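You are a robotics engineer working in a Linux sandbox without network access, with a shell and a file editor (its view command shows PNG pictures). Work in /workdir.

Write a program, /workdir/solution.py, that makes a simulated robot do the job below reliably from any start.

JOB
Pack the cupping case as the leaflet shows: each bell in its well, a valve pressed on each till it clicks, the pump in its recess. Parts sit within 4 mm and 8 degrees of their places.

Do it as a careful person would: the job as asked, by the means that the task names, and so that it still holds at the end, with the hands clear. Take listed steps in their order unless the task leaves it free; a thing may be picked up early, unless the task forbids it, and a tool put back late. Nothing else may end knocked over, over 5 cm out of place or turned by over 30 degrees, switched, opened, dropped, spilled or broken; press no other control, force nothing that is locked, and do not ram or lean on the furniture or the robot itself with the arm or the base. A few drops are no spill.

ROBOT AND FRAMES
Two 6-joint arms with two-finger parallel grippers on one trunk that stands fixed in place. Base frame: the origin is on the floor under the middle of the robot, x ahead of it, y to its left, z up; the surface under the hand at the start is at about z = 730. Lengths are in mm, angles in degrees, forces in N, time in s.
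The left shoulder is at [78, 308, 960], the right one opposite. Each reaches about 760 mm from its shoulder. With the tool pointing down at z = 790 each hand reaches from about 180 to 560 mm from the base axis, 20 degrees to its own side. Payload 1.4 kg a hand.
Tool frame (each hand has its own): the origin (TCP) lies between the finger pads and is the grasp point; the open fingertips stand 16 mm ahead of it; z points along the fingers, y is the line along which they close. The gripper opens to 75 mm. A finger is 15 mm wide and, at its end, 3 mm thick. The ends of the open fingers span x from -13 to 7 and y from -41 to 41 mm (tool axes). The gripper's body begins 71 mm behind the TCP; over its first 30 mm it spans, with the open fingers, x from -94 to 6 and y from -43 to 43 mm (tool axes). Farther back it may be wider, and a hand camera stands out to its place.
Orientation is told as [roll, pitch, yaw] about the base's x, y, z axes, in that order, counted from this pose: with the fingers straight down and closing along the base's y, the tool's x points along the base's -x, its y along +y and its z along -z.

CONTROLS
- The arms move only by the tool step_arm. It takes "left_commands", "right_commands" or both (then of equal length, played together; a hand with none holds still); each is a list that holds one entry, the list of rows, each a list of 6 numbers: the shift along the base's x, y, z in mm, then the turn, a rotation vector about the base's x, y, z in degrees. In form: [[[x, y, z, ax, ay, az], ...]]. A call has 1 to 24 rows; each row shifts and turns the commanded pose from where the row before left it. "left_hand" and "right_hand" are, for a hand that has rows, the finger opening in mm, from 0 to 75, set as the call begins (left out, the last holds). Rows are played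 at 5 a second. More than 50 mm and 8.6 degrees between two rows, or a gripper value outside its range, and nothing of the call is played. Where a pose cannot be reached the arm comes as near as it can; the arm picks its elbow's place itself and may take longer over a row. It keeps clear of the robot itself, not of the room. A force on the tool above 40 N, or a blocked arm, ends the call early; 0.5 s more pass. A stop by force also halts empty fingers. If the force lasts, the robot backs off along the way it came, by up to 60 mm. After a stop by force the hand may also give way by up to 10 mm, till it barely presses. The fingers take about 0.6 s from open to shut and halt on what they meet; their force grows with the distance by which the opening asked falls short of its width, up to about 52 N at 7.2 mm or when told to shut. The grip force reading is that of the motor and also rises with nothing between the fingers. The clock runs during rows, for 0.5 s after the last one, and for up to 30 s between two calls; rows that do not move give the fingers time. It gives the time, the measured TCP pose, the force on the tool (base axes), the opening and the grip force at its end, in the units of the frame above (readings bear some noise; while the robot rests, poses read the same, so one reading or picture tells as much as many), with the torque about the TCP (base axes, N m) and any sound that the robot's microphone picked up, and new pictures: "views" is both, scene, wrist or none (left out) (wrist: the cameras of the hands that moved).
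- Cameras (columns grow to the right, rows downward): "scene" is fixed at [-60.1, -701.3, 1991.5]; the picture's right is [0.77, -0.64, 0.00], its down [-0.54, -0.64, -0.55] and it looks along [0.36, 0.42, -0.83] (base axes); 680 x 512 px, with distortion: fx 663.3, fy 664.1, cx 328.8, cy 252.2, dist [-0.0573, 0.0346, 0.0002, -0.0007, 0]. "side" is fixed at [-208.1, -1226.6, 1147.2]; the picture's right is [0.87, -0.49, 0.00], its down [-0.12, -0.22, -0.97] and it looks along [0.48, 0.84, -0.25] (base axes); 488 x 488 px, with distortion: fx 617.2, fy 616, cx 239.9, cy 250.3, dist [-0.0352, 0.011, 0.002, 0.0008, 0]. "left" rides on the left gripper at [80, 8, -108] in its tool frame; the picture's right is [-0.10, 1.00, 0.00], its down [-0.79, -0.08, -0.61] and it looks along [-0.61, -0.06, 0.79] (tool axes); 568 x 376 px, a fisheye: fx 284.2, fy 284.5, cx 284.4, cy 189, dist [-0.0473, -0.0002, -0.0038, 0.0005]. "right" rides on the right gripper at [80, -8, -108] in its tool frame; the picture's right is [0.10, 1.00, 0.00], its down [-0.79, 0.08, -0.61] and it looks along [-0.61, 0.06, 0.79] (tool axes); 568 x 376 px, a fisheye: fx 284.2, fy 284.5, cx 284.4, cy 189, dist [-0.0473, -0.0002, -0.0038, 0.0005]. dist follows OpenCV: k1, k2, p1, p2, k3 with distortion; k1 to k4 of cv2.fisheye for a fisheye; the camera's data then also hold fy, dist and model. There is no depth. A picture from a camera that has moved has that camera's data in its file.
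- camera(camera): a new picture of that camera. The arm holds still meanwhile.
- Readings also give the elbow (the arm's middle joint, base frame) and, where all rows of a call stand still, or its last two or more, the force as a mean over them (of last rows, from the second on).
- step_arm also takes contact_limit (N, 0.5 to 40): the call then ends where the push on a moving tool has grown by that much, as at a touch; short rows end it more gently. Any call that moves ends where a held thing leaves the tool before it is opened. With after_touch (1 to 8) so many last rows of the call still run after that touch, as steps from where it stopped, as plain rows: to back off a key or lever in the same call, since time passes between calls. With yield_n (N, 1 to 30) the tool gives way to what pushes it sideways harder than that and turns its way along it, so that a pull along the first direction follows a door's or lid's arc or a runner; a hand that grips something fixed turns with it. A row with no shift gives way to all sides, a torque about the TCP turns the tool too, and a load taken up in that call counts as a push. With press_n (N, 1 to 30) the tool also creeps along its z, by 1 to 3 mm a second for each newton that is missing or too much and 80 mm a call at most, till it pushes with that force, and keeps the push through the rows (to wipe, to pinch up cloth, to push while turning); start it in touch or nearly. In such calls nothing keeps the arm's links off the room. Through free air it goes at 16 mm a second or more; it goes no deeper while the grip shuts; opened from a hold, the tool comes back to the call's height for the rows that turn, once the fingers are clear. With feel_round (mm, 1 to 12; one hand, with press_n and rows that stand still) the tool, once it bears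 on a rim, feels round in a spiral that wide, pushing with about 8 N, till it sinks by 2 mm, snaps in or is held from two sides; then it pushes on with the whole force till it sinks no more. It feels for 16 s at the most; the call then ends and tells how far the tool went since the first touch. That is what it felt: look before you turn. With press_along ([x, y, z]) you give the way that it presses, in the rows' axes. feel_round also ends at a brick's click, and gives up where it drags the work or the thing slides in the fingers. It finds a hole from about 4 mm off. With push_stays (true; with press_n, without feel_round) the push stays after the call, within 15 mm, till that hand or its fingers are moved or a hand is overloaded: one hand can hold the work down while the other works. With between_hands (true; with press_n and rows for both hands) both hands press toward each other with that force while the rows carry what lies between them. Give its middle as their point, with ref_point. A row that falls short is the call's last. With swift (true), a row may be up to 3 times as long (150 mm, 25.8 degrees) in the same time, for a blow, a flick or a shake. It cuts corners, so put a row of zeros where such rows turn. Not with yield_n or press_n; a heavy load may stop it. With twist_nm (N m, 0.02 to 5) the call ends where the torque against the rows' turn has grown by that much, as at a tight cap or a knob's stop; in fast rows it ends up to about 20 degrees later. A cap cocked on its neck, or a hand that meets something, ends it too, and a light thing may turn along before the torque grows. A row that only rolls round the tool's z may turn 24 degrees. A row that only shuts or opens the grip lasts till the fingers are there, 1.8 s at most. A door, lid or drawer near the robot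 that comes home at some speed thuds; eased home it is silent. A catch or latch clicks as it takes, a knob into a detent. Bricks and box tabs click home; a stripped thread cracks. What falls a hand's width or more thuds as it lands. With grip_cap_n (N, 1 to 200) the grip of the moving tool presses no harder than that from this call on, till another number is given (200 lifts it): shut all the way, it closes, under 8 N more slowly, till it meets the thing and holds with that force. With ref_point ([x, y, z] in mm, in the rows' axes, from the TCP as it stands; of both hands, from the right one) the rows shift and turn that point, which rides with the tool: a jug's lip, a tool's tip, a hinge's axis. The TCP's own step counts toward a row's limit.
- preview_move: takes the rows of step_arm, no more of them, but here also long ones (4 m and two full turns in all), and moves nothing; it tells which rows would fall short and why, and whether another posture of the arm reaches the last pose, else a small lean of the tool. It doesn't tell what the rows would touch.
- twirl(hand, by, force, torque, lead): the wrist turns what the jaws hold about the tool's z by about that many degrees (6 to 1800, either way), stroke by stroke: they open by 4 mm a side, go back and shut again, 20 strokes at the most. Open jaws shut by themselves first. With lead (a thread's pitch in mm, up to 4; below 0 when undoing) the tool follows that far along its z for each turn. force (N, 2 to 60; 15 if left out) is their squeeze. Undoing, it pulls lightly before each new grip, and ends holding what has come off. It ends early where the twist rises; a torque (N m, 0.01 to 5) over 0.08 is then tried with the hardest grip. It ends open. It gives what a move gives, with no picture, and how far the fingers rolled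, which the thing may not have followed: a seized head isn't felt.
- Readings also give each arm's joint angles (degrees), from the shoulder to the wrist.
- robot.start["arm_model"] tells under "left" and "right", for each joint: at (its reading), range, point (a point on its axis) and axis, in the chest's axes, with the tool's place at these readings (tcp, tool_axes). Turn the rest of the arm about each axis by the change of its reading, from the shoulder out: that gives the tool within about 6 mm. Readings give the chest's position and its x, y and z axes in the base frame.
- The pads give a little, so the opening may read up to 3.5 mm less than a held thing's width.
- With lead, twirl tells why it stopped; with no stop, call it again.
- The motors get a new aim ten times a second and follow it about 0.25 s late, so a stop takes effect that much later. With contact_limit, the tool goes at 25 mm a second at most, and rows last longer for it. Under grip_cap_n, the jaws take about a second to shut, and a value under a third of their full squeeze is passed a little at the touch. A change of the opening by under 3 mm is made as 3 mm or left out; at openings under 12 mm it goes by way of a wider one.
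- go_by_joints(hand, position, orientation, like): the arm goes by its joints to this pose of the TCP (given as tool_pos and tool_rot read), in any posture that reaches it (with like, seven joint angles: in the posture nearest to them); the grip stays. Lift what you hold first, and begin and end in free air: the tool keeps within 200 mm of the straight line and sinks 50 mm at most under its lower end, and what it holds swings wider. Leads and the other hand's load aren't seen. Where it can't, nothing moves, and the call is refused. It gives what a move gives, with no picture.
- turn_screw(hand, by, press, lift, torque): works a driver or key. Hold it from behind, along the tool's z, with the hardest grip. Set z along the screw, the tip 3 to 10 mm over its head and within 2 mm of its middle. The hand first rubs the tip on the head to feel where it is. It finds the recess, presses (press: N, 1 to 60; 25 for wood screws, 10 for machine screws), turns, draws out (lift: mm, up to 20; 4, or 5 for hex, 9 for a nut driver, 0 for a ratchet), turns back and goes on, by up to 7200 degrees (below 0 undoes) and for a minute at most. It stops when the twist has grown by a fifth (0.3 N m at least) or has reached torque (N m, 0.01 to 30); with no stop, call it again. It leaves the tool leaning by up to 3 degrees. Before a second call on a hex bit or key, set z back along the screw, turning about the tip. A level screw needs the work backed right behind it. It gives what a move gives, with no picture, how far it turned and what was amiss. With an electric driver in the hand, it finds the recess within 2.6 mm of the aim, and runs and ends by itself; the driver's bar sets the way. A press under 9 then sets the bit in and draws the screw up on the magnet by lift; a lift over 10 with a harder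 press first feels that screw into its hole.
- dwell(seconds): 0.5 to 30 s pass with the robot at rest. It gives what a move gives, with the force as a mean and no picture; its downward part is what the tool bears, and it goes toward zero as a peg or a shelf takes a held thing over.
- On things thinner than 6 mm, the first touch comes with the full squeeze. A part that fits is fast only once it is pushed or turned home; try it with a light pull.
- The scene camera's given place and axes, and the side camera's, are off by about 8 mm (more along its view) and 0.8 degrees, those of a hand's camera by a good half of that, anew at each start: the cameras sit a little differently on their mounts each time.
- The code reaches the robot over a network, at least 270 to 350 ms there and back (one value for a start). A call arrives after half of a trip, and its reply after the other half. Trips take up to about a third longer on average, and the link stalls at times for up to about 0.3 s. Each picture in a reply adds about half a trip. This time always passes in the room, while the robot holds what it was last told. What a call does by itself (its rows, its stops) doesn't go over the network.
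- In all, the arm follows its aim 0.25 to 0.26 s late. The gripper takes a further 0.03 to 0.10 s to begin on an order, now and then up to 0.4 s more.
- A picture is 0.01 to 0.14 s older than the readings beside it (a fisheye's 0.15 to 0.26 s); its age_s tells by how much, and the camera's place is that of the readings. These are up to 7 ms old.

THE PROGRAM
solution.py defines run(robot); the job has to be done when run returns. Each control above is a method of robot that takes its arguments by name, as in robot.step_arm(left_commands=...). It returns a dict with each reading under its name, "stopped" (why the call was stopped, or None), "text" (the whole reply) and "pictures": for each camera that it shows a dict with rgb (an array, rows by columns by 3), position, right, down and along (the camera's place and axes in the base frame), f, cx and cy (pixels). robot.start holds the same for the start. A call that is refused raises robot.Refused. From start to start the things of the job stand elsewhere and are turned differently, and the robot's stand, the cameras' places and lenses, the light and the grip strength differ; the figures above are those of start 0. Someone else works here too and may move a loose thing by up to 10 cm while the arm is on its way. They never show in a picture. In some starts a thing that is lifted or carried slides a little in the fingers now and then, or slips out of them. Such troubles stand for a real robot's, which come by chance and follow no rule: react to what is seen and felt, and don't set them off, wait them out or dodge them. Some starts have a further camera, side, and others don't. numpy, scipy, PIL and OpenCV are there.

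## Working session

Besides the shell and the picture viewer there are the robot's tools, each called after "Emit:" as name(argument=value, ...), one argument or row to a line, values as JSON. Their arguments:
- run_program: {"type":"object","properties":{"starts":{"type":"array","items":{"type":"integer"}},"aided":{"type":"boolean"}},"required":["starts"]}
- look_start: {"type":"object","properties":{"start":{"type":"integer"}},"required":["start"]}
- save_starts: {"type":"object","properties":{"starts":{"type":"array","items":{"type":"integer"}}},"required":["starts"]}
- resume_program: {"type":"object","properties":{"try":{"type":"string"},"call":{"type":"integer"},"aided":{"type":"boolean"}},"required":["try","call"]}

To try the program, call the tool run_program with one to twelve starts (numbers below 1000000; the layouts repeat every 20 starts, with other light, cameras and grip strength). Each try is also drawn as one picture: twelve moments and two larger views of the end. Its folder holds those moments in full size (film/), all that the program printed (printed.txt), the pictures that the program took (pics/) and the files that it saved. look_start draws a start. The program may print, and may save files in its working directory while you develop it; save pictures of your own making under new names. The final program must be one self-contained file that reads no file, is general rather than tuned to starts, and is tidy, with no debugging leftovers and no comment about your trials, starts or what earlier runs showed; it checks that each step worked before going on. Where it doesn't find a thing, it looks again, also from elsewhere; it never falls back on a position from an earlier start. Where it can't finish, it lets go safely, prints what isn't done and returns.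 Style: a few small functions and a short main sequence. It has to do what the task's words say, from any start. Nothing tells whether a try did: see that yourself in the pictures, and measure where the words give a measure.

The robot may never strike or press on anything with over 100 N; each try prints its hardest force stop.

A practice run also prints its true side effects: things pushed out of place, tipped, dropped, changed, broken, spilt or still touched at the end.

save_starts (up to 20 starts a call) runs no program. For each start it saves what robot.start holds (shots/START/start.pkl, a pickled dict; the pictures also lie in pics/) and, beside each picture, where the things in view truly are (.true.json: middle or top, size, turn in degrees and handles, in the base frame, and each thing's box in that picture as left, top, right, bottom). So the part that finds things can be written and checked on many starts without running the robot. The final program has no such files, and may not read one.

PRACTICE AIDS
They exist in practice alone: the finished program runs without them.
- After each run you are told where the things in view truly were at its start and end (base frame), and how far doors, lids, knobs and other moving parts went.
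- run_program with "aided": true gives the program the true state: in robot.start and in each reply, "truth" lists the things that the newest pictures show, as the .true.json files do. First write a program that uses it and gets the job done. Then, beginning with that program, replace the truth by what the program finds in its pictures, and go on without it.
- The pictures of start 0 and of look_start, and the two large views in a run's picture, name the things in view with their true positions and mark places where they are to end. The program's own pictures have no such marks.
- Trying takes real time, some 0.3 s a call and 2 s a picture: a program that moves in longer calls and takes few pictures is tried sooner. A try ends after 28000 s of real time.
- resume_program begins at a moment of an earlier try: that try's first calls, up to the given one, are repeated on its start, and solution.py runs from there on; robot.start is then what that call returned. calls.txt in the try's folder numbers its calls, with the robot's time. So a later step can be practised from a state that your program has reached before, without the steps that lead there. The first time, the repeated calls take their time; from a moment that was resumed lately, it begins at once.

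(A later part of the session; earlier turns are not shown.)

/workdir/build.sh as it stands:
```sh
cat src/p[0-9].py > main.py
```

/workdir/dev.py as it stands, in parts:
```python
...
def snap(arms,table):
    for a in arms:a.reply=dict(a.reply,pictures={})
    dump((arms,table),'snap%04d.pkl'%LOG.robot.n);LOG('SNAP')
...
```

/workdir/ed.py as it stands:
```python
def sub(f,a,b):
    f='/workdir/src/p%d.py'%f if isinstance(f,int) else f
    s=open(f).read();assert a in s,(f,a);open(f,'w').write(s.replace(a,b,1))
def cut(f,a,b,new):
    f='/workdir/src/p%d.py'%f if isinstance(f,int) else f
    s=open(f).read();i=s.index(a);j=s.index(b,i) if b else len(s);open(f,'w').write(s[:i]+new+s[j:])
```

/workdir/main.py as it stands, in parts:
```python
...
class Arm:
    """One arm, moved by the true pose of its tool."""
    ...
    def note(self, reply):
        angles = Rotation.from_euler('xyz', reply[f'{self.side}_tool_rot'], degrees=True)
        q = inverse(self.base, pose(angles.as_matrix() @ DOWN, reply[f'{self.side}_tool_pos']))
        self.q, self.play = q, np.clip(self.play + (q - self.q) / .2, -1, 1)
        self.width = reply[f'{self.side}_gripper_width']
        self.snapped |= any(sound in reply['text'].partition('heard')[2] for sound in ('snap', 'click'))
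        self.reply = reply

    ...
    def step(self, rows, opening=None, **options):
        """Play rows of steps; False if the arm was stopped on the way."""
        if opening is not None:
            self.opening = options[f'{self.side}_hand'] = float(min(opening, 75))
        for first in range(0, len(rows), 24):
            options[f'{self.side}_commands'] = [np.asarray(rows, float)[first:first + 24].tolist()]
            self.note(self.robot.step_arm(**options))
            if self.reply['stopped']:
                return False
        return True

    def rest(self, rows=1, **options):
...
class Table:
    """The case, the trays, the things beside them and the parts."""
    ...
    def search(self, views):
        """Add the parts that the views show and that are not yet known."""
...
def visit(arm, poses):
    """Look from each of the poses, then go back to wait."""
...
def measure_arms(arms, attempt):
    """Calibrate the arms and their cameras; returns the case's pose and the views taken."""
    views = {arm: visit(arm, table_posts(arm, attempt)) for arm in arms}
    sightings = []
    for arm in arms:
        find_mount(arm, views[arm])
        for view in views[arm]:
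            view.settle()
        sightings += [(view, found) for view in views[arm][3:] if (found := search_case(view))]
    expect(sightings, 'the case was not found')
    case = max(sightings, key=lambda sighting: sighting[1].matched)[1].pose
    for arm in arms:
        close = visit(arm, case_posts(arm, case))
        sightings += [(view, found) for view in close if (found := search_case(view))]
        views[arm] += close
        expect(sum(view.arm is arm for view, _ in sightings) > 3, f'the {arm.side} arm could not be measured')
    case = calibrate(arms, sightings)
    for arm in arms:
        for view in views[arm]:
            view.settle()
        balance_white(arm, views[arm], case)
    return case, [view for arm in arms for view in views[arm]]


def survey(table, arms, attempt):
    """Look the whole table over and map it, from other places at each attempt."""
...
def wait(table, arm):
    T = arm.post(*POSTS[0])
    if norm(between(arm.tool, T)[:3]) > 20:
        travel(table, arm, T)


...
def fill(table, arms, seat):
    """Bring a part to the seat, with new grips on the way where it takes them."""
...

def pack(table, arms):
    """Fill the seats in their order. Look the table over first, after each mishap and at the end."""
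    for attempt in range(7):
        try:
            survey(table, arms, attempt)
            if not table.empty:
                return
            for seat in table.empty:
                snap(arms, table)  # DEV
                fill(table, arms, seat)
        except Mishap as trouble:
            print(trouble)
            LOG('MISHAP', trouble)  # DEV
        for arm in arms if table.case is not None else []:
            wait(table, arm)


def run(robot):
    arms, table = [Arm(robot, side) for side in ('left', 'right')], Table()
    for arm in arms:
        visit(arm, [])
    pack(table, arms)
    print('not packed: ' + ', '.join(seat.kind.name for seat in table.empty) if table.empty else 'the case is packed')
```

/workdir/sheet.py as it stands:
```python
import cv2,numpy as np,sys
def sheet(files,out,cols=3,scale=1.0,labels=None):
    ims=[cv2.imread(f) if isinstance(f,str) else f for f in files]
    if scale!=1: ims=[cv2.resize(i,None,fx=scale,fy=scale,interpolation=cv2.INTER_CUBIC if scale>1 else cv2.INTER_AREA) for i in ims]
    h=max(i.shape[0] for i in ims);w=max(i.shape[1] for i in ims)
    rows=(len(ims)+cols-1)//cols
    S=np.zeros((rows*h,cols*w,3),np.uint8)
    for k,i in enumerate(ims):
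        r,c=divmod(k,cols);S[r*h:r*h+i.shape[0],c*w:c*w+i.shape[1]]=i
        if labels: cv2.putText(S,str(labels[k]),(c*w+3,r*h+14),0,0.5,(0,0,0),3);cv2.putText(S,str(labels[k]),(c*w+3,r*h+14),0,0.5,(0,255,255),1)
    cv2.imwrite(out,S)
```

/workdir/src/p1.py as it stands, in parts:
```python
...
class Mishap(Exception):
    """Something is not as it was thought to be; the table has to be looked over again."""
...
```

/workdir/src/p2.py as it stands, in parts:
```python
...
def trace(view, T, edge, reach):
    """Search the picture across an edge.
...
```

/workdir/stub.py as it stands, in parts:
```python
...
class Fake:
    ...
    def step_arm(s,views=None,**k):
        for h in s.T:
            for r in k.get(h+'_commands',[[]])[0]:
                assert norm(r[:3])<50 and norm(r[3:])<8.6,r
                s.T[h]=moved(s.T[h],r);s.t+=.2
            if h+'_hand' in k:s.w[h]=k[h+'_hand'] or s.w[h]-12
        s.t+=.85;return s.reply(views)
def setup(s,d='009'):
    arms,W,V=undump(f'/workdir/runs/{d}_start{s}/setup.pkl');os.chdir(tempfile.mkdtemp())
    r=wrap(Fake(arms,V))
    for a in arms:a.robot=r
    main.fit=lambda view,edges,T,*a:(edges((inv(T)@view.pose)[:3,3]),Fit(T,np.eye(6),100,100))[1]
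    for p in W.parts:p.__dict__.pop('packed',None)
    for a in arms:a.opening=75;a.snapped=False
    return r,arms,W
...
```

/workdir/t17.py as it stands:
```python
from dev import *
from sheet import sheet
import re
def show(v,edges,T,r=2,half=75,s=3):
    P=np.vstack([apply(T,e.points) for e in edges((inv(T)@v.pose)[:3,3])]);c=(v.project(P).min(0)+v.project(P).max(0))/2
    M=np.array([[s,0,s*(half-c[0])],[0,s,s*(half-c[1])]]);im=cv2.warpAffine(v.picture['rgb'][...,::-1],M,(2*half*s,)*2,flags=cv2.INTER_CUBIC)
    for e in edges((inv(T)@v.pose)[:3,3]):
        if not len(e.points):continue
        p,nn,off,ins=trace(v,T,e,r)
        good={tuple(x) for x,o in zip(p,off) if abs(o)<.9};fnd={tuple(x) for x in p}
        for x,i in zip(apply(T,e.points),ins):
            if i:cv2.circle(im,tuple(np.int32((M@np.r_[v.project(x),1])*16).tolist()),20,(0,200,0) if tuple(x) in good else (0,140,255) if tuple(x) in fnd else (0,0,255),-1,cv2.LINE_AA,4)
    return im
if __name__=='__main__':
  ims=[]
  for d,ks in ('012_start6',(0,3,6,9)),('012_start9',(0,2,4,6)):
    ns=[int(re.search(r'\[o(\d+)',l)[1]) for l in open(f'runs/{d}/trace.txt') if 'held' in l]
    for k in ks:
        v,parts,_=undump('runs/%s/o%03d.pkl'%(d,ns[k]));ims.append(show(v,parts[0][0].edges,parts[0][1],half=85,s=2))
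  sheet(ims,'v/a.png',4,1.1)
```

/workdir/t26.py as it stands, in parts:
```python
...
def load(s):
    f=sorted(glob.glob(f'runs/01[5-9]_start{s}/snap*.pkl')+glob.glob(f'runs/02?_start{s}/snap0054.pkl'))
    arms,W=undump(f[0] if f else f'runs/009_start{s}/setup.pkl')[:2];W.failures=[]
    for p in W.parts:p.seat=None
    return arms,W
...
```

```bash
cd /workdir; python3 - <<'E'
from ed import *
cut(8,"def pack(",None,'''def pack(table, arms):
    """Fill the empty seats in their order, then take the hands away."""
    try:
        for seat in table.empty:
            snap(arms, table)  # DEV
            fill(table, arms, seat)
    finally:
        for arm in arms:
            wait(table, arm)


def run(robot):
    arms, table = [Arm(robot, side) for side in ('left', 'right')], Table()
    for attempt in range(7):
        try:
            survey(table, arms, attempt)
            if not table.empty:
                return print('the case is packed')
            pack(table, arms)
        except Mishap as trouble:
            print(trouble)
            LOG('MISHAP', trouble)  # DEV
    print('not packed:', ', '.join(seat.kind.name for seat in table.empty))
''')
sub(7,'''    views = {arm: visit(arm, table_posts''','''    for arm in arms:
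        visit(arm, [])
    views = {arm: visit(arm, table_posts''')
sub(4,"""            self.note(self.robot.step_arm(**options))
""","""            try:
                self.note(self.robot.step_arm(**options))
            except self.robot.Refused as reason:
                raise Mishap(f'a move was refused: {reason}')
""")
sub('stub.py',"for p in W.parts:p.__dict__.pop('packed',None)","W.failures=[]")
sub('stub.py',"s.w[h]-12","s.w[h]-11")
E
sh build.sh; time python3 stub.py 7
```

```text
#572   shut 31.0 [-0. -0. -0. -0.  0. -0.] F[0, 0, 0] heard: snap
#576   held 100 1.0 [-0. -0. -0.] slid 100 1.0 [ -2.7  -1.5 -12. ] F[0, 0, 0] heard: snap
#576   case (100, 1.0) [0. 0. 0. 0. 0. 0.] [o115]
#578       low [-0.  -0.  15.9] 0.0 F[0, 0, 0] heard: snap
#579       low [-0.  -0.  11.9] 0.0 F[0, 0, 0] heard: snap
#580       low [-0.  -0.   7.9] 0.0 F[0, 0, 0] heard: snap
#581       low [ 0.  -0.   3.9] 0.0 F[0, 0, 0] heard: snap
#582       low [ 0. -0.  0.] 0.0 F[0, 0, 0] heard: snap
#582   entered (0, 0) 0.0 
#583       low [ 0. -0.  0.] 0.0 F[0, 0, 0] heard: snap
#586   case (100, 1.0) [0. 0. 0. 0. 0. 0.] [o116]
#586   packed 100 1.0 [0. 0. 0.] [o117]
833.7500000000298 587 17
real	0m32.107s
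user	0m32.022s
sys	0m0.346s
```

Emit:
run_program(
  starts=[22,25,26,28,29,30,31,36],
  aided=true,
)

```text
start 22: the program ran to its end; ended at 1482 s after 905 calls; force stops 0; side effects: none; picture: runs/018_start22/film.png
truly, at the start (base frame, mm): cupping case middle [518.0, -46.0, 744.0], turned 95.0 degrees; medium cupping bell middle [434.0, 289.0, 766.0], turned 43.0 degrees; large cupping bell middle [331.0, 154.0, 766.0], turned 178.0 degrees; large cupping bell middle [550.0, 341.0, 766.0], turned 0.0 degrees; large cupping bell middle [410.0, 171.0, 766.0], turned 87.0 degrees; small cupping bell middle [538.0, 157.0, 766.0], turned 167.0 degrees; small cupping bell middle [313.0, 355.0, 766.0], turned 118.0 degrees; medium cupping bell middle [550.0, 255.0, 766.0], turned 0.0 degrees; medium cupping bell middle [474.0, 432.0, 762.0], turned 31.0 degrees; hand pump middle [365.0, -356.0, 750.0], turned 86.0 degrees; cup valve middle [345.0, -95.0, 738.0], turned 110.0 degrees; cup valve middle [553.0, -270.0, 742.0], turned 91.0 degrees; cup valve middle [528.0, -400.0, 742.0], turned 170.0 degrees; cup valve middle [541.0, -468.0, 742.0], turned -23.0 degrees; cup valve middle [306.0, -306.0, 742.0], turned 92.0 degrees; cup valve middle [430.0, -256.0, 742.0], turned -138.0 degrees
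truly, at the end (base frame, mm): cupping case middle [513.0, -48.0, 744.0], turned 94.0 degrees; medium cupping bell middle [508.0, -12.0, 767.0], turned -4.0 degrees; large cupping bell middle [442.0, -89.0, 767.0], turned 145.0 degrees; large cupping bell middle [432.0, 53.0, 767.0], turned -57.0 degrees; large cupping bell middle [439.0, -17.0, 767.0], turned 75.0 degrees; small cupping bell middle [517.0, -152.0, 767.0], turned 154.0 degrees; small cupping bell middle [512.0, -82.0, 767.0], turned 37.0 degrees; medium cupping bell middle [448.0, -158.0, 767.0], turned -38.0 degrees; medium cupping bell middle [503.0, 57.0, 767.0], turned -77.0 degrees; hand pump middle [587.0, -43.0, 758.0], turned 94.0 degrees; cup valve middle [442.0, -89.0, 801.0], turned -141.0 degrees; cup valve middle [503.0, 57.0, 801.0], turned -136.0 degrees; cup valve middle [439.0, -17.0, 801.0], turned 108.0 degrees; cup valve middle [512.0, -82.0, 801.0], turned 103.0 degrees; cup valve middle [517.0, -152.0, 801.0], turned -171.0 degrees; cup valve middle [508.0, -12.0, 801.0], turned 90.0 degrees
a medium bell is not where it was
the fingers did not get round a valve
the case is packed

start 25: the program ran to its end; ended at 1106 s after 693 calls; force stops 0; side effects: none; picture: runs/018_start25/film.png
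truly, at the start (base frame, mm): cupping case middle [486.0, -1.0, 744.0], turned -91.0 degrees; medium cupping bell middle [324.0, 481.0, 762.0], turned -106.0 degrees; large cupping bell middle [509.0, 201.0, 766.0], turned -75.0 degrees; large cupping bell middle [566.0, 387.0, 766.0], turned 0.0 degrees; large cupping bell middle [336.0, 369.0, 766.0], turned -169.0 degrees; small cupping bell middle [580.0, 186.0, 766.0], turned -155.0 degrees; small cupping bell middle [487.0, 478.0, 762.0], turned 164.0 degrees; medium cupping bell middle [575.0, 286.0, 766.0], turned 95.0 degrees; medium cupping bell middle [490.0, 388.0, 766.0], turned -165.0 degrees; hand pump middle [356.0, -280.0, 750.0], turned 109.0 degrees; cup valve middle [453.0, -251.0, 742.0], turned 32.0 degrees; cup valve middle [560.0, -275.0, 745.0], turned 0.0 degrees; cup valve middle [560.0, -335.0, 745.0], turned 0.0 degrees; cup valve middle [560.0, -395.0, 745.0], turned 0.0 degrees; cup valve middle [530.0, -218.0, 742.0], turned -176.0 degrees; cup valve middle [511.0, -277.0, 742.0], turned 48.0 degrees
truly, at the end (base frame, mm): cupping case middle [486.0, -1.0, 744.0], turned -91.0 degrees; medium cupping bell middle [485.0, -106.0, 767.0], turned 170.0 degrees; large cupping bell middle [559.0, -37.0, 767.0], turned -110.0 degrees; large cupping bell middle [560.0, 32.0, 767.0], turned -44.0 degrees; large cupping bell middle [556.0, -107.0, 767.0], turned 102.0 degrees; small cupping bell middle [488.0, 34.0, 767.0], turned -176.0 degrees; small cupping bell middle [490.0, 105.0, 767.0], turned -174.0 degrees; medium cupping bell middle [486.0, -35.0, 767.0], turned 57.0 degrees; medium cupping bell middle [559.0, 102.0, 767.0], turned 154.0 degrees; hand pump middle [414.0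, 1.0, 758.0], turned -91.0 degrees; cup valve middle [486.0, -35.0, 801.0], turned -150.0 degrees; cup valve middle [560.0, 32.0, 801.0], turned 28.0 degrees; cup valve middle [556.0, -107.0, 801.0], turned 32.0 degrees; cup valve middle [559.0, -37.0, 801.0], turned 40.0 degrees; cup valve middle [559.0, 102.0, 801.0], turned 129.0 degrees; cup valve middle [488.0, 34.0, 801.0], turned -139.0 degrees
the case is packed

start 26: the program ran to its end; ended at 1369 s after 909 calls; force stops 0; side effects: none; picture: runs/018_start26/film.png
truly, at the start (base frame, mm): cupping case middle [446.0, 98.0, 744.0], turned -88.0 degrees; medium cupping bell middle [367.0, 382.0, 766.0], turned 162.0 degrees; large cupping bell middle [375.0, 467.0, 766.0], turned 34.0 degrees; large cupping bell middle [500.0, 491.0, 766.0], turned 0.0 degrees; large cupping bell middle [386.0, 301.0, 766.0], turned -155.0 degrees; small cupping bell middle [538.0, 410.0, 766.0], turned 96.0 degrees; small cupping bell middle [426.0, 565.0, 762.0], turned 169.0 degrees; medium cupping bell middle [475.0, 384.0, 766.0], turned -105.0 degrees; medium cupping bell middle [282.0, 420.0, 766.0], turned -168.0 degrees; hand pump middle [315.0, -206.0, 750.0], turned 86.0 degrees; cup valve middle [510.0, -115.0, 745.0], turned 0.0 degrees; cup valve middle [488.0, -196.0, 742.0], turned -128.0 degrees; cup valve middle [489.0, -313.0, 743.0], turned 90.0 degrees; cup valve middle [479.0, -274.0, 743.0], turned -153.0 degrees; cup valve middle [463.0, -118.0, 742.0], turned 77.0 degrees; cup valve middle [391.0, -187.0, 743.0], turned 125.0 degrees
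truly, at the end (base frame, mm): cupping case middle [446.0, 97.0, 744.0], turned -88.0 degrees; medium cupping bell middle [449.0, 62.0, 767.0], turned 127.0 degrees; large cupping bell middle [521.0, -7.0, 767.0], turned -43.0 degrees; large cupping bell middle [518.0, 65.0, 767.0], turned -49.0 degrees; large cupping bell middle [517.0, 135.0, 767.0], turned -176.0 degrees; small cupping bell middle [446.0, 133.0, 767.0], turned 61.0 degrees; small cupping bell middle [444.0, 203.0, 767.0], turned 161.0 degrees; medium cupping bell middle [514.0, 204.0, 767.0], turned -147.0 degrees; medium cupping bell middle [451.0, -8.0, 767.0], turned 97.0 degrees; hand pump middle [375.0, 94.0, 758.0], turned -88.0 degrees; cup valve middle [517.0, 135.0, 801.0], turned 18.0 degrees; cup valve middle [449.0, 62.0, 801.0], turned 118.0 degrees; cup valve middle [446.0, 133.0, 801.0], turned -158.0 degrees; cup valve middle [444.0, 203.0, 801.0], turned -86.0 degrees; cup valve middle [451.0, -8.0, 801.0], turned -147.0 degrees; cup valve middle [514.0, 204.0, 801.0], turned 162.0 degrees
a medium bell is not where it was
the case is packed

start 28: the program ran to its end; ended at 2011 s after 1175 calls; force stops 0; side effects: none; picture: runs/018_start28/film.png
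truly, at the start (base frame, mm): cupping case middle [538.0, -2.0, 744.0], turned -93.0 degrees; medium cupping bell middle [458.0, 386.0, 766.0], turned -159.0 degrees; large cupping bell middle [515.0, 480.0, 762.0], turned 148.0 degrees; large cupping bell middle [627.0, 378.0, 766.0], turned 161.0 degrees; large cupping bell middle [526.0, 207.0, 766.0], turned -177.0 degrees; small cupping bell middle [643.0, 203.0, 766.0], turned 142.0 degrees; small cupping bell middle [390.0, 292.0, 766.0], turned 113.0 degrees; medium cupping bell middle [620.0, 301.0, 766.0], turned 98.0 degrees; medium cupping bell middle [371.0, 378.0, 766.0], turned -73.0 degrees; hand pump middle [415.0, -306.0, 750.0], turned 86.0 degrees; cup valve middle [559.0, -288.0, 742.0], turned 87.0 degrees; cup valve middle [609.0, -247.0, 742.0], turned 2.0 degrees; cup valve middle [586.0, -325.0, 742.0], turned -149.0 degrees; cup valve middle [593.0, -366.0, 742.0], turned -148.0 degrees; cup valve middle [359.0, -108.0, 738.0], turned -90.0 degrees; cup valve middle [553.0, -253.0, 742.0], turned 18.0 degrees
truly, at the end (base frame, mm): cupping case middle [537.0, -2.0, 744.0], turned -93.0 degrees; medium cupping bell middle [614.0, 100.0, 767.0], turned 151.0 degrees; large cupping bell middle [607.0, -41.0, 767.0], turned 14.0 degrees; large cupping bell middle [604.0, -109.0, 767.0], turned 103.0 degrees; large cupping bell middle [610.0, 30.0, 767.0], turned 177.0 degrees; small cupping bell middle [542.0, 33.0, 767.0], turned 124.0 degrees; small cupping bell middle [545.0, 104.0, 767.0], turned 84.0 degrees; medium cupping bell middle [539.0, -37.0, 767.0], turned 66.0 degrees; medium cupping bell middle [533.0, -107.0, 767.0], turned -146.0 degrees; hand pump middle [467.0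, 1.0, 758.0], turned -93.0 degrees; cup valve middle [539.0, -37.0, 801.0], turned 49.0 degrees; cup valve middle [542.0, 33.0, 801.0], turned -107.0 degrees; cup valve middle [607.0, -41.0, 801.0], turned 124.0 degrees; cup valve middle [610.0, 30.0, 801.0], turned 170.0 degrees; cup valve middle [604.0, -109.0, 801.0], turned 114.0 degrees; cup valve middle [533.0, -107.0, 801.0], turned -149.0 degrees
a valve is not where it was
a bell is no longer in its well
the case is not where it was
the case is not where it was
the case is not where it was
the case is not where it was
not packed:

start 29: the program ran to its end; ended at 1803 s after 1111 calls; force stops 0; side effects: none; picture: runs/018_start29/film.png
truly, at the start (base frame, mm): cupping case middle [389.0, -7.0, 744.0], turned -177.0 degrees; medium cupping bell middle [256.0, 469.0, 762.0], turned -61.0 degrees; large cupping bell middle [294.0, 278.0, 766.0], turned 114.0 degrees; large cupping bell middle [500.0, 391.0, 766.0], turned 0.0 degrees; large cupping bell middle [273.0, 366.0, 766.0], turned 98.0 degrees; small cupping bell middle [535.0, 204.0, 766.0], turned -8.0 degrees; small cupping bell middle [347.0, 388.0, 766.0], turned 7.0 degrees; medium cupping bell middle [500.0, 305.0, 766.0], turned 0.0 degrees; medium cupping bell middle [434.0, 201.0, 766.0], turned 111.0 degrees; hand pump middle [315.0, -306.0, 750.0], turned 86.0 degrees; cup valve middle [332.0, -155.0, 738.0], turned 176.0 degrees; cup valve middle [388.0, -219.0, 742.0], turned -116.0 degrees; cup valve middle [492.0, -361.0, 742.0], turned -38.0 degrees; cup valve middle [510.0, -395.0, 745.0], turned 0.0 degrees; cup valve middle [471.0, -189.0, 742.0], turned -16.0 degrees; cup valve middle [254.0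, -215.0, 742.0], turned 51.0 degrees
truly, at the end (base frame, mm): cupping case middle [389.0, -7.0, 744.0], turned -177.0 degrees; medium cupping bell middle [284.0, -15.0, 767.0], turned -95.0 degrees; large cupping bell middle [356.0, -81.0, 767.0], turned 116.0 degrees; large cupping bell middle [427.0, -79.0, 767.0], turned -70.0 degrees; large cupping bell middle [286.0, -85.0, 767.0], turned -17.0 degrees; small cupping bell middle [493.0, -4.0, 767.0], turned -24.0 degrees; small cupping bell middle [424.0, -6.0, 767.0], turned -49.0 degrees; medium cupping bell middle [496.0, -74.0, 767.0], turned -49.0 degrees; medium cupping bell middle [353.0, -11.0, 767.0], turned 87.0 degrees; hand pump middle [306.0, -316.0, 750.0], turned 90.0 degrees; cup valve middle [493.0, -4.0, 801.0], turned -133.0 degrees; cup valve middle [496.0, -74.0, 801.0], turned 73.0 degrees; cup valve middle [353.0, -11.0, 801.0], turned -126.0 degrees; cup valve middle [427.0, -79.0, 801.0], turned 43.0 degrees; cup valve middle [284.0, -15.0, 801.0], turned -104.0 degrees; cup valve middle [424.0, -6.0, 801.0], turned -151.0 degrees
a large bell is not where it was
the case is not where it was
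the case is not where it was
the case is not where it was
the case is not where it was
the case is not where it was
the case is not where it was
not packed: pump

start 30: the program ran to its end; ended at 1457 s after 880 calls; force stops 0; side effects: none; picture: runs/018_start30/film.png
truly, at the start (base frame, mm): cupping case middle [480.0, -3.0, 744.0], turned -88.0 degrees; medium cupping bell middle [479.0, 295.0, 766.0], turned 95.0 degrees; large cupping bell middle [319.0, 236.0, 766.0], turned 131.0 degrees; large cupping bell middle [522.0, 387.0, 766.0], turned 161.0 degrees; large cupping bell middle [450.0, 219.0, 766.0], turned 0.0 degrees; small cupping bell middle [540.0, 242.0, 766.0], turned -94.0 degrees; small cupping bell middle [347.0, 360.0, 766.0], turned 90.0 degrees; medium cupping bell middle [550.0, 305.0, 766.0], turned 0.0 degrees; medium cupping bell middle [423.0, 488.0, 762.0], turned -18.0 degrees; hand pump middle [365.0, -306.0, 750.0], turned 86.0 degrees; cup valve middle [555.0, -289.0, 743.0], turned 115.0 degrees; cup valve middle [437.0, -264.0, 742.0], turned 158.0 degrees; cup valve middle [563.0, -423.0, 743.0], turned -161.0 degrees; cup valve middle [537.0, -381.0, 743.0], turned 116.0 degrees; cup valve middle [447.0, -190.0, 743.0], turned 145.0 degrees; cup valve middle [315.0, -218.0, 742.0], turned 13.0 degrees
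truly, at the end (base frame, mm): cupping case middle [479.0, -3.0, 744.0], turned -88.0 degrees; medium cupping bell middle [483.0, -38.0, 767.0], turned 59.0 degrees; large cupping bell middle [554.0, -35.0, 767.0], turned 98.0 degrees; large cupping bell middle [550.0, 36.0, 767.0], turned 121.0 degrees; large cupping bell middle [555.0, -105.0, 767.0], turned -9.0 degrees; small cupping bell middle [479.0, 33.0, 767.0], turned -123.0 degrees; small cupping bell middle [477.0, 102.0, 767.0], turned 56.0 degrees; medium cupping bell middle [546.0, 105.0, 767.0], turned -28.0 degrees; medium cupping bell middle [486.0, -108.0, 767.0], turned -145.0 degrees; hand pump middle [409.0, -6.0, 758.0], turned -88.0 degrees; cup valve middle [554.0, -35.0, 801.0], turned 81.0 degrees; cup valve middle [555.0, -105.0, 801.0], turned -178.0 degrees; cup valve middle [479.0, 33.0, 801.0], turned 131.0 degrees; cup valve middle [546.0, 105.0, 801.0], turned 149.0 degrees; cup valve middle [477.0, 102.0, 801.0], turned 141.0 degrees; cup valve middle [486.0, -108.0, 801.0], turned -21.0 degrees
the case is not where it was
the case is not where it was
the case is packed

start 31: the program ran to its end; ended at 1099 s after 699 calls; force stops 0; side effects: none; picture: runs/018_start31/film.png
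truly, at the start (base frame, mm): cupping case middle [447.0, 46.0, 744.0], turned -91.0 degrees; medium cupping bell middle [400.0, 410.0, 766.0], turned 77.0 degrees; large cupping bell middle [396.0, 287.0, 766.0], turned 172.0 degrees; large cupping bell middle [500.0, 441.0, 766.0], turned 0.0 degrees; large cupping bell middle [297.0, 360.0, 766.0], turned 25.0 degrees; small cupping bell middle [474.0, 336.0, 766.0], turned 7.0 degrees; small cupping bell middle [360.0, 528.0, 762.0], turned -13.0 degrees; medium cupping bell middle [535.0, 376.0, 766.0], turned 78.0 degrees; medium cupping bell middle [442.0, 520.0, 762.0], turned 51.0 degrees; hand pump middle [272.0, -194.0, 750.0], turned 93.0 degrees; cup valve middle [247.0, -36.0, 738.0], turned 79.0 degrees; cup valve middle [473.0, -161.0, 742.0], turned -99.0 degrees; cup valve middle [487.0, -270.0, 742.0], turned -94.0 degrees; cup valve middle [486.0, -313.0, 742.0], turned 139.0 degrees; cup valve middle [244.0, 10.0, 738.0], turned 126.0 degrees; cup valve middle [390.0, -234.0, 742.0], turned 59.0 degrees
truly, at the end (base frame, mm): cupping case middle [447.0, 46.0, 744.0], turned -91.0 degrees; medium cupping bell middle [520.0, 149.0, 767.0], turned 149.0 degrees; large cupping bell middle [521.0, 80.0, 767.0], turned 172.0 degrees; large cupping bell middle [517.0, 10.0, 767.0], turned -27.0 degrees; large cupping bell middle [517.0, -62.0, 767.0], turned -76.0 degrees; small cupping bell middle [451.0, 152.0, 767.0], turned -47.0 degrees; small cupping bell middle [450.0, 81.0, 767.0], turned 11.0 degrees; medium cupping bell middle [446.0, -60.0, 767.0], turned -17.0 degrees; medium cupping bell middle [449.0, 11.0, 767.0], turned 25.0 degrees; hand pump middle [376.0, 48.0, 761.0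], turned -91.0 degrees; cup valve middle [451.0, 152.0, 801.0], turned -95.0 degrees; cup valve middle [446.0, -60.0, 801.0], turned -150.0 degrees; cup valve middle [520.0, 149.0, 801.0], turned -64.0 degrees; cup valve middle [517.0, -62.0, 801.0], turned 36.0 degrees; cup valve middle [450.0, 81.0, 801.0], turned -70.0 degrees; cup valve middle [449.0, 11.0, 801.0], turned -144.0 degrees
the case is packed

start 36: the program ran to its end; ended at 1553 s after 959 calls; force stops 0; side effects: none; picture: runs/018_start36/film.png
truly, at the start (base frame, mm): cupping case middle [455.0, 49.0, 744.0], turned -88.0 degrees; medium cupping bell middle [362.0, 357.0, 766.0], turned -15.0 degrees; large cupping bell middle [278.0, 304.0, 766.0], turned 43.0 degrees; large cupping bell middle [525.0, 428.0, 766.0], turned 133.0 degrees; large cupping bell middle [400.0, 269.0, 766.0], turned 0.0 degrees; small cupping bell middle [486.0, 287.0, 766.0], turned -43.0 degrees; small cupping bell middle [465.0, 530.0, 762.0], turned -10.0 degrees; medium cupping bell middle [500.0, 355.0, 766.0], turned 0.0 degrees; medium cupping bell middle [309.0, 433.0, 766.0], turned 152.0 degrees; hand pump middle [315.0, -256.0, 750.0], turned 86.0 degrees; cup valve middle [419.0, -205.0, 742.0], turned 150.0 degrees; cup valve middle [476.0, -233.0, 742.0], turned 14.0 degrees; cup valve middle [479.0, -368.0, 742.0], turned 95.0 degrees; cup valve middle [505.0, -314.0, 742.0], turned -142.0 degrees; cup valve middle [511.0, -139.0, 742.0], turned 124.0 degrees; cup valve middle [257.0, -137.0, 742.0], turned 67.0 degrees
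truly, at the end (base frame, mm): cupping case middle [455.0, 49.0, 744.0], turned -88.0 degrees; medium cupping bell middle [456.0, 14.0, 767.0], turned -76.0 degrees; large cupping bell middle [531.0, -55.0, 767.0], turned -67.0 degrees; large cupping bell middle [528.0, 17.0, 767.0], turned 87.0 degrees; large cupping bell middle [526.0, 87.0, 767.0], turned -12.0 degrees; small cupping bell middle [452.0, 155.0, 767.0], turned -82.0 degrees; small cupping bell middle [454.0, 85.0, 767.0], turned 22.0 degrees; medium cupping bell middle [522.0, 157.0, 767.0], turned -35.0 degrees; medium cupping bell middle [459.0, -57.0, 767.0], turned 63.0 degrees; hand pump middle [384.0, 47.0, 758.0], turned -88.0 degrees; cup valve middle [531.0, -55.0, 801.0], turned -71.0 degrees; cup valve middle [459.0, -57.0, 801.0], turned -135.0 degrees; cup valve middle [528.0, 17.0, 801.0], turned -98.0 degrees; cup valve middle [526.0, 87.0, 801.0], turned 157.0 degrees; cup valve middle [452.0, 155.0, 801.0], turned 132.0 degrees; cup valve middle [454.0, 85.0, 801.0], turned -5.0 degrees
the fingers did not get round a valve
the case is not where it was
the case is not where it was
the case is packed
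```

```bash
cd /workdir; cat > t27.py <<'E'
from t17 import *
import re
ims=[];lab=[]
for d in sorted(glob.glob('runs/%s_*'%sys.argv[1])):
  LL=open(d+'/trace.txt').readlines()
  for i,l in enumerate(LL):
    if 'MISHAP' in l:
        prev=[x for x in LL[:i] if '[o' in x][-1];pk=[x for x in LL[:i] if ' pick ' in x][-1]
        print(d[9:],l.strip(),'|',pk.strip()[:60],'|',prev.strip()[:70])
        n=int(re.search(r'\[o(\d+)',prev)[1])
        if sum(x.startswith(d[9:]) and x.endswith(l.split('MISHAP')[1][:12]) for x in lab)<1:ims.append(cv2.imread(d+'/o%03d.jpg'%n));lab.append(d[9:]+' %d'%n+l.split('MISHAP')[1][:12])
sheet(ims[:12],'v/a.png',3,.5,lab)
E
python3 t27.py 018
```

```text
start22 #127 MISHAP a medium bell is not where it was | #124 pick medium bell left 6 True [437.8 282.8 763.7] 6 0.03 | #124 pick medium bell left 6 True [437.8 282.8 763.7] 6 0.03 [-1.3  5.
start22 #573 MISHAP the fingers did not get round a valve | #565 pick valve right 21 False [ 298.9 -313.5  742.6] 71 0.8 | #565 pick valve right 21 False [ 298.9 -313.5  742.6] 71 0.86 [-0.4  0
start26 #227 MISHAP a medium bell is not where it was | #224 pick medium bell left 1 True [383.3 367.7 763.7] 0 0.0  | #224 pick medium bell left 1 True [383.3 367.7 763.7] 0 0.0 [0. 0. 0. 
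start28 #425 MISHAP a valve is not where it was | #422 pick valve left 11 True [ 365.2 -112.4  739. ] 3 0.04 [ | #422 pick valve left 11 True [ 365.2 -112.4  739. ] 3 0.04 [3.7 1.4 0.
start28 #696 MISHAP a bell is no longer in its well | #664 pick valve left 6 True [ 370.4 -117.8  739. ] 65 0.89 [ | #684   packed 13 0.48 [-2.3 -1.5 -0.3] [o124]
start28 #870 MISHAP the case is not where it was | #845 pick pump right 4 True [ 417.7 -307.2  749.5] 138 0.9 [ | #855   case None None [o143]
start28 #946 MISHAP the case is not where it was | #922 pick pump right 7 True [ 414.7 -308.   749.1] 153 0.91  | #932   case None None [o146]
start28 #1023 MISHAP the case is not where it was | #998 pick pump right 20 True [ 413.  -309.4  749.9] 137 0.89 | #1008   case None None [o149]
start28 #1098 MISHAP the case is not where it was | #1075 pick pump right 23 True [ 411.4 -311.9  749.6] 147 0.9 | #1085   case None None [o152]
start29 #59 MISHAP a large bell is not where it was | #56 pick large bell left 2 True [481.8 393.8 764.3] 5 0.02 [ | #56 pick large bell left 2 True [481.8 393.8 764.3] 5 0.02 [2.  0.2 0.
start29 #745 MISHAP the case is not where it was | #723 pick pump right 3 True [ 302.  -307.5  750.7] 144 0.92  | #732   case None None [o141]
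start29 #818 MISHAP the case is not where it was | #797 pick pump right 6 True [ 300.6 -309.   750.5] 162 0.92  | #806   case None None [o144]
start29 #891 MISHAP the case is not where it was | #870 pick pump right 9 True [ 299.1 -311.6  750.7] 123 0.92  | #879   case None None [o147]
start29 #964 MISHAP the case is not where it was | #943 pick pump right 22 True [ 297.9 -313.1  750.6] 158 0.91 | #952   case None None [o150]
start29 #1037 MISHAP the case is not where it was | #1016 pick pump right 23 True [ 296.3 -315.7  750.3] 141 0.9 | #1025   case None None [o153]
start29 #1111 MISHAP the case is not where it was | #1089 pick pump right 25 True [ 295.6 -316.7  750.5] 125 0.9 | #1098   case None None [o156]
start30 #678 MISHAP the case is not where it was | #652 pick pump right 2 True [ 374.6 -310.2  749.4] 146 0.91  | #661   case None None [o125]
start30 #753 MISHAP the case is not where it was | #730 pick pump right 6 True [ 372.4 -312.3  748.7] 127 0.9 [ | #740   case None None [o128]
start36 #636 MISHAP the fingers did not get round a valve | #627 pick valve right 25 False [ 258.9 -138.8  742. ] 71 0.8 | #627 pick valve right 25 False [ 258.9 -138.8  742. ] 71 0.88 [ 0.4  2
start36 #757 MISHAP the case is not where it was | #734 pick pump right 3 True [ 282.7 -280.4  749.7] 146 0.9 [ | #744   case None None [o140]
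start36 #833 MISHAP the case is not where it was | #809 pick pump right 9 True [ 282.8 -280.2  749.2] 128 0.9 [ | #819   case None None [o143]
```

View /workdir/v/a.png

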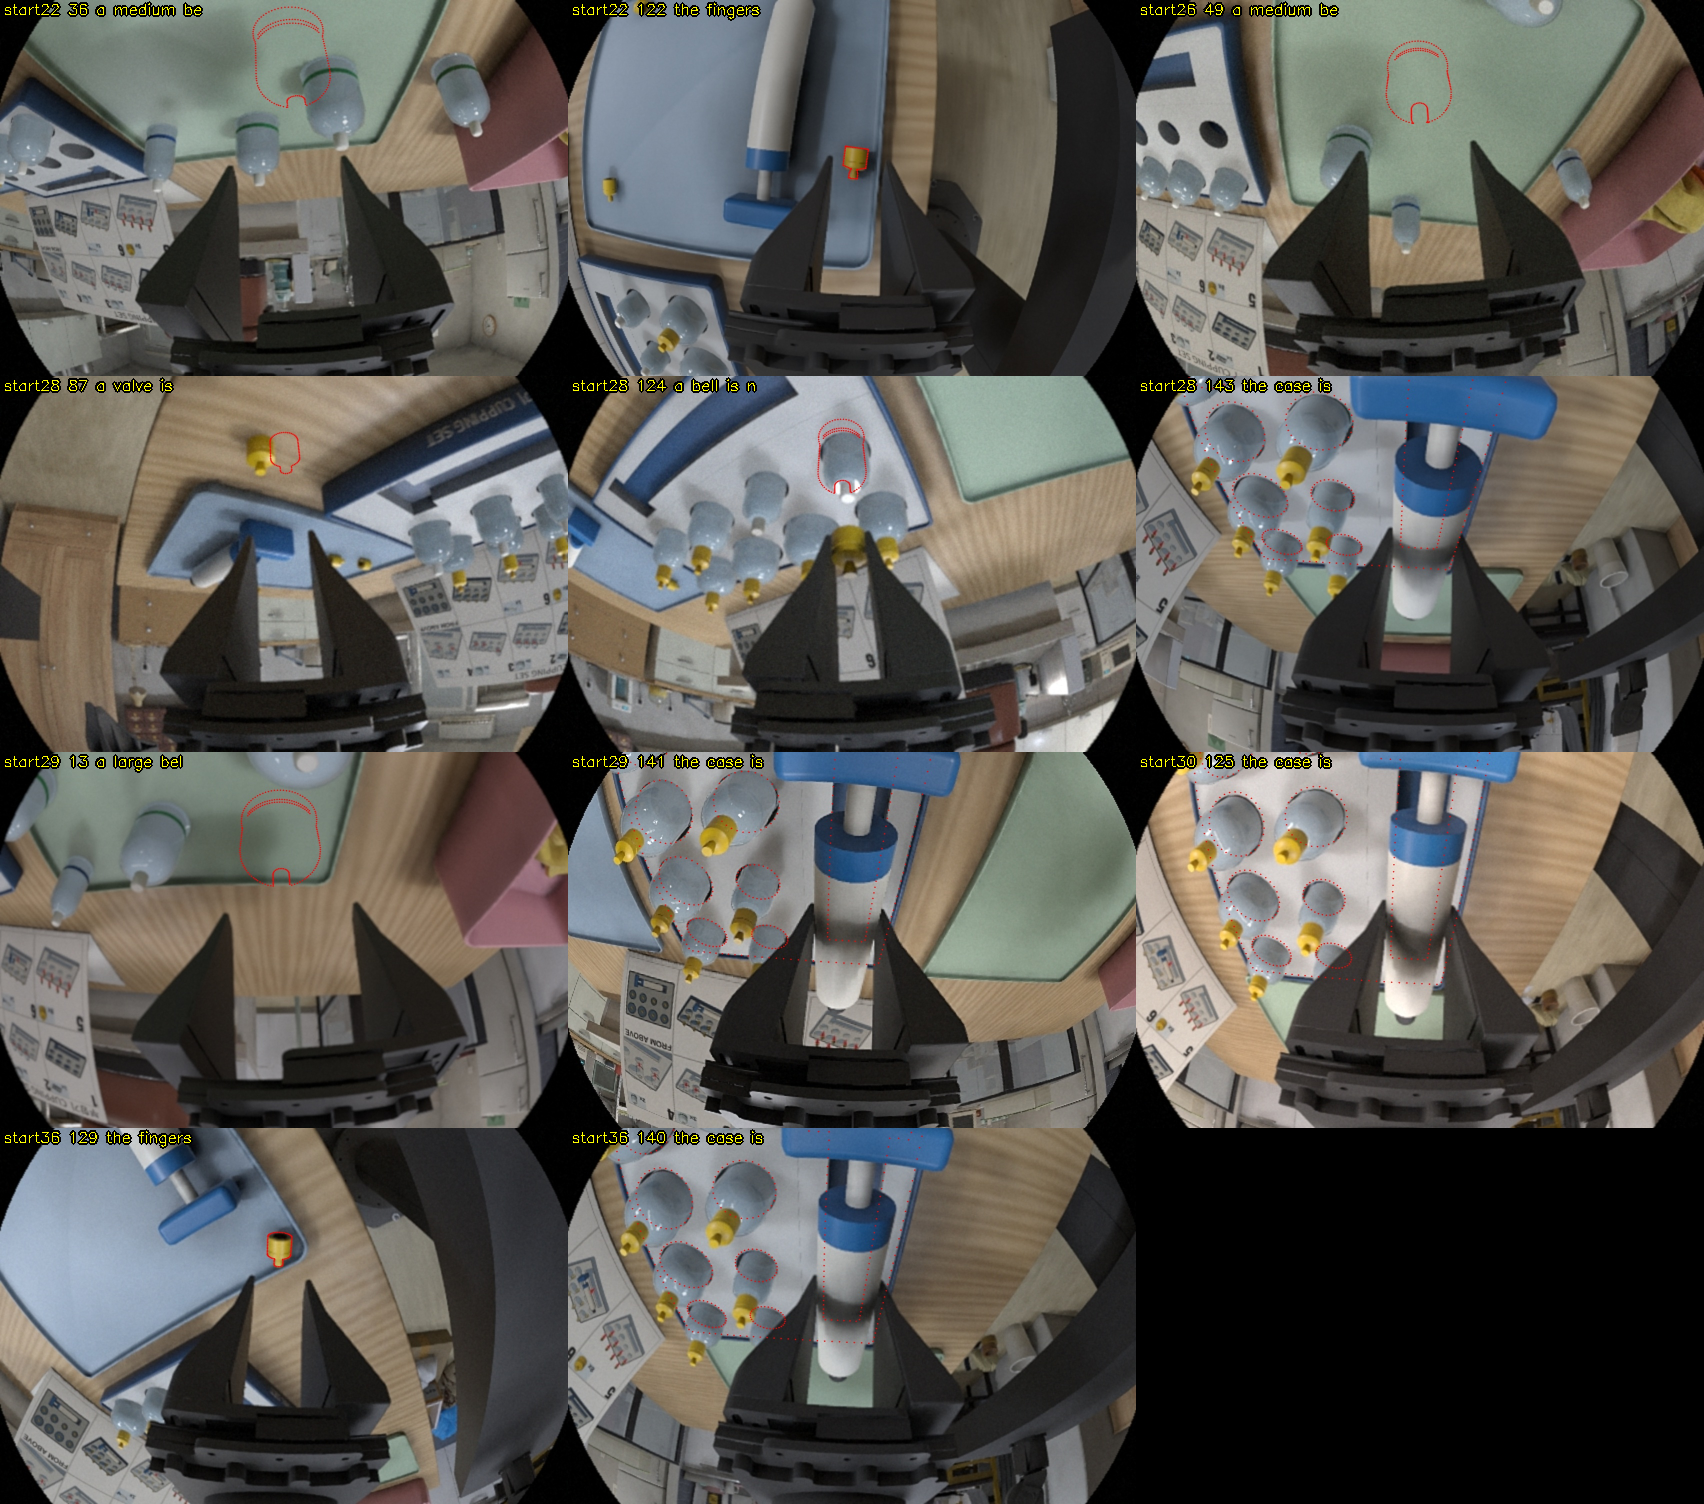

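```bash
cd /workdir; f(){ awk -F'[# ]' -v a=$2 -v b=$3 '$2>=a&&$2<=b' runs/$1/trace.txt | cut -c1-130; echo; }; f 018_start28 406 422;f 018_start28 664 684 | grep -v 'low .*\[.* [12][0-9]\.[0-9 ]\]'; f 018_start22 565 571; f 018_start36 627 634; grep -A30 'pick pump' runs/018_start31/trace.txt | cut -c1-130;  grep -h -A40 'pick pump' runs/018_start{22,25,26,28,30,36}/trace.txt | grep -E 'entered|BLOCK|packed|held' | cut -c1-110
```

```text
#406       low [-0.3 -0.4 14. ] 0.48 F[-3.6, 1.8, 0.4] 
#407       low [ 0.8 -1.6  7. ] 1.43 F[-10.5, 5.6, 1.5] 
#408       low [ 1.  -1.  -0.1] 1.32 F[0.9, -1.1, 0.9] 
#409   shut 15.7 [ 1.5 -0.8 -0.9  0.1  0.3 -0.5] F[-2.9, 1.5, 0.6] 
#412   held 49 0.91 [ 0.9 -0.7  0.2] slid 52 0.93 [ 0.5 -0.4  2.7] F[-0.2, -0.7, 1.8] 
#414       low [-0.2 -1.6 11.6] 0 F[1.2, -0.3, 3.9] 
#415       low [-2.4 -1.4  3.9] 0.26 F[0.4, -1.0, 4.2] 
#416       low [-2.1 -1.2  1. ] 1.3 F[-4.5, -2.8, 8.2] 
#417       low [-1.9 -0.8  1. ] 3.21 F[-6.2, -3.5, 10.6] 
#417   down [0.3 0.2 0.9] 0.97 F[-6.2, -3.5, 10.6] 
#419 plan 17.0 0.0 10.75 
#422 pick valve left 11 True [ 365.2 -112.4  739. ] 3 0.04 [3.7 1.4 0.  0.2] [o087]

#664 pick valve left 6 True [ 370.4 -117.8  739. ] 65 0.89 [-0.6 -0.4 -0.5 -1.1] [o118]
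#668       low [0.1 0.3 6.2] 0.62 F[0.4, 0.0, 0.9] 
#669       low [-0.3  0.  -1.5] 0 F[-1.3, 1.3, 1.5] 
#670   shut 15.8 [ 0.1 -0.2 -1.3 -0.5 -0.3 -0.1] F[-1.4, 1.1, 0.5] 
#673   held 26 0.63 [-1.4  0.6 -0. ] slid 26 0.65 [-2.8  3.  -0.9] F[-0.1, -0.9, -1.0] 
#673   case (129, 0.95) [ 1.  -1.1  0.1 -0.  -0.1 -0.2] [o120]
#673   packed 26 0.79 [-0.3  1.   0. ] [o121]
#679       low [-0.   0.6  6.9] 2.72 F[-0.4, -0.1, 0.4] 
#680       low [ 1.9 -0.6  5.4] 5.25 F[8.1, -3.6, 1.5] 
#681       low [ 3.8 -0.7  5. ] 8.81 F[2.8, -1.0, 3.3] 
#682       low [ 3.1 -0.8  4.7] 12.46 F[3.2, -0.9, 4.3] 
#682   BLOCKED (0, 0) 4.65 
#684   held 25 0.62 [-0.6 -1.5 -0. ] slid 31 0.74 [-4.1  5.7  4.3] F[0.2, 0.3, -0.7] 
#684   case (150, 0.99) [ 0.5  0.9  0.5 -0.  -0.1  0.1] [o123]
#684   packed 13 0.48 [-2.3 -1.5 -0.3] [o124]

#565 pick valve right 21 False [ 298.9 -313.5  742.6] 71 0.86 [-0.4  0.9  0.  -2.9] [o122]
#567       low [-0.4 -1.1 18.9] 0 F[-1.6, -0.2, 0.9] 
#568       low [ 0.1 -0.4 10.7] 0 F[-1.5, -2.0, 2.7] 
#569       low [ 0.5 -1.   7. ] 4.26 F[-2.8, -0.5, 7.1] 
#570       low [ 0.7 -1.7  6.4] 10.66 F[-1.7, -0.2, 8.4] 

#627 pick valve right 25 False [ 258.9 -138.8  742. ] 71 0.88 [ 0.4  2.3 -0.9  1.3] [o129]
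#629       low [-0.2  0.4 19.8] 0.11 F[-0.1, -0.6, 1.0] stops so far: 1
#630       low [ 0.3  1.2 11.9] 0.15 F[-2.5, -2.2, 2.4] stops so far: 1
#631       low [-0.1  0.2  4.5] 0.77 F[0.3, 0.2, 1.3] stops so far: 1
#632       low [0.1 0.1 4.3] 5.07 F[-0.7, 0.6, 5.2] stops so far: 1
#633       low [0.  0.1 4.2] 9.27 F[-1.5, -1.3, 9.8] stops so far: 1

#624 pick pump right 4 True [ 280.  -196.2  747.9] 155 0.87 [-0.8  3.5  2.1 -0.1] [o114]
#626       low [-0.4  0.2 19.4] 0.39 F[0.2, 0.0, 0.4] 
#627       low [-0.4  0.2 10.9] 0 F[-0.2, -1.6, 2.9] 
#628       low [0.  0.1 3. ] 0.14 F[2.4, 1.1, 0.1] 
#629       low [-0.7  0.3 -0.1] 0.01 F[0.6, -1.3, 1.1] 
#630   shut 31.0 [-0.2  0.1 -0.5 -0.1  0.2 -0.2] F[0.6, 0.3, 1.1] 
#634   held 96 0.63 [-0.5  0.6  0.1] slid 97 0.63 [-0.5  0.6  0.1] F[-1.3, -1.9, -0.5] 
#634   case (49, 0.89) [-0.6  1.7  0.5  0.1 -0.   0.1] [o116]
#636       low [-1.2 -0.1 13.3] 0 F[7.7, 7.3, -2.1] 
#637       low [-0.5  0.2 11.1] 1.88 F[1.5, 1.4, -0.5] 
#638       low [-0.   0.8  9.2] 3.95 F[0.1, -0.7, -0.1] 
#639       low [-0.2 -0.   5.7] 4.4 F[-1.9, -2.2, 0.3] 
#640       low [-0.1  0.2  2.5] 5.25 F[0.8, 0.0, 0.0] 
#641       low [0.  0.5 2. ] 7.27 F[2.8, 2.1, 1.1] 
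#642       low [-0.   0.3  1.3] 8.58 F[-0.5, -0.1, 1.8] 
#642   entered (0, 0) 1.31 
#643       low [0.  0.6 4.1] 4.07 F[0.7, 0.2, 2.8] 
#644       low [0.3 0.6 2.2] 6.26 F[-1.7, 0.3, 3.8] 
#645       low [0.2 0.8 2.1] 8.35 F[-0.3, -1.2, 6.5] 
#648   case (63, 0.89) [ 0.1 -0.8  0.3  0.1  0.  -0. ] [o117]
#648   packed 46 0.59 [1.3 3.5 0. ] [o118]
#699 map [455.5  45.8] 17 [0, 0, 0, 0, 0] 
#842   held 112 0.79 [-0.3 -2.2  0. ] slid 112 0.79 [-0.3 -2.2 -0. ] F[-3.1, -1.3, -1.1] 
#849   entered (0, 0) 0.19 
#854   packed 61 0.82 [ 1.7 -0.4 -0.5] [o160]
#631   held 87 0.69 [-0.4 -0.4  0.1] slid 87 0.69 [-0.4 -0.4  0.1] F[-0.5, -1.2, -1.0] 
#638   entered (0, 0) 0.26 
#642   packed 35 0.8 [ 0.3  1.1 -0. ] [o137]
#843   held 94 0.69 [ 0.3 -0.3  0.1] slid 99 0.73 [ 0.3 -0.3  0.1] F[-2.0, -3.4, -1.8] stops so far: 1
#850   entered (0, 0) 0.32 
#858   packed 45 0.85 [ 0.4 -0.8 -0.3] [o166]
#855   held 88 0.65 [1.3 0.4 0.8] slid 88 0.65 [1.4 0.4 0.8] F[-0.5, -0.1, -0.3] 
#932   held 88 0.65 [-1.2 -1.9  0.1] slid 89 0.66 [-1.1 -2.   0.1] F[-2.6, -2.1, -1.1] 
#1008   held 90 0.66 [-0.3 -0.5  0.3] slid 90 0.66 [-0.3 -0.5  0.3] F[-0.1, -0.9, -0.5] 
#1085   held 90 0.65 [-0.5 -0.1  0.2] slid 90 0.65 [-0.5 -0.2  0.2] F[-1.2, -0.9, -0.5] 
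#1160   held 71 0.49 [-1.4 -0.5 -0.4] slid 78 0.54 [-1.7 -0.1 -0.8] F[-3.2, -2.3, -0.8] 
#1167   entered (0, 0) -2.61 
#1174   packed 59 0.62 [ 1.6 -1.4 -0.1] [o157]
#661   held 92 0.66 [-0.7  1.6  0. ] slid 92 0.66 [-0.7  1.6  0. ] F[-1.9, -2.1, -1.2] 
#740   held 93 0.73 [ 0.2 -0.7  0.3] slid 93 0.73 [ 0.2 -0.6  0.3] F[-0.1, -1.3, 0.1] 
#815   held 59 0.42 [-2.  -0.7  0. ] slid 60 0.43 [-2.1 -0.5  0. ] F[-1.3, -0.8, -0.6] 
#822   entered (0, 0) -1.51 
#829   packed 59 0.61 [ 1.   0.5 -0.4] [o133]
#744   held 100 0.71 [1.  0.1 0.3] slid 103 0.74 [ 1.1 -0.1  0.4] F[-0.6, -0.4, -1.0] stops so far: 1
#819   held 83 0.64 [ 3.   4.7 -0.6] slid 84 0.65 [ 3.   4.7 -0.7] F[-1.5, -1.5, -1.1] stops so far: 1
#895   held 81 0.57 [-0.8  1.6 -0.8] slid 86 0.61 [-1.   1.9 -1.4] F[-0.6, -1.6, -1.0] stops so far: 1
#902   entered (0, 0) -0.04 
#908   packed 74 0.86 [ 1.6  0.1 -0.5] [o148]
```

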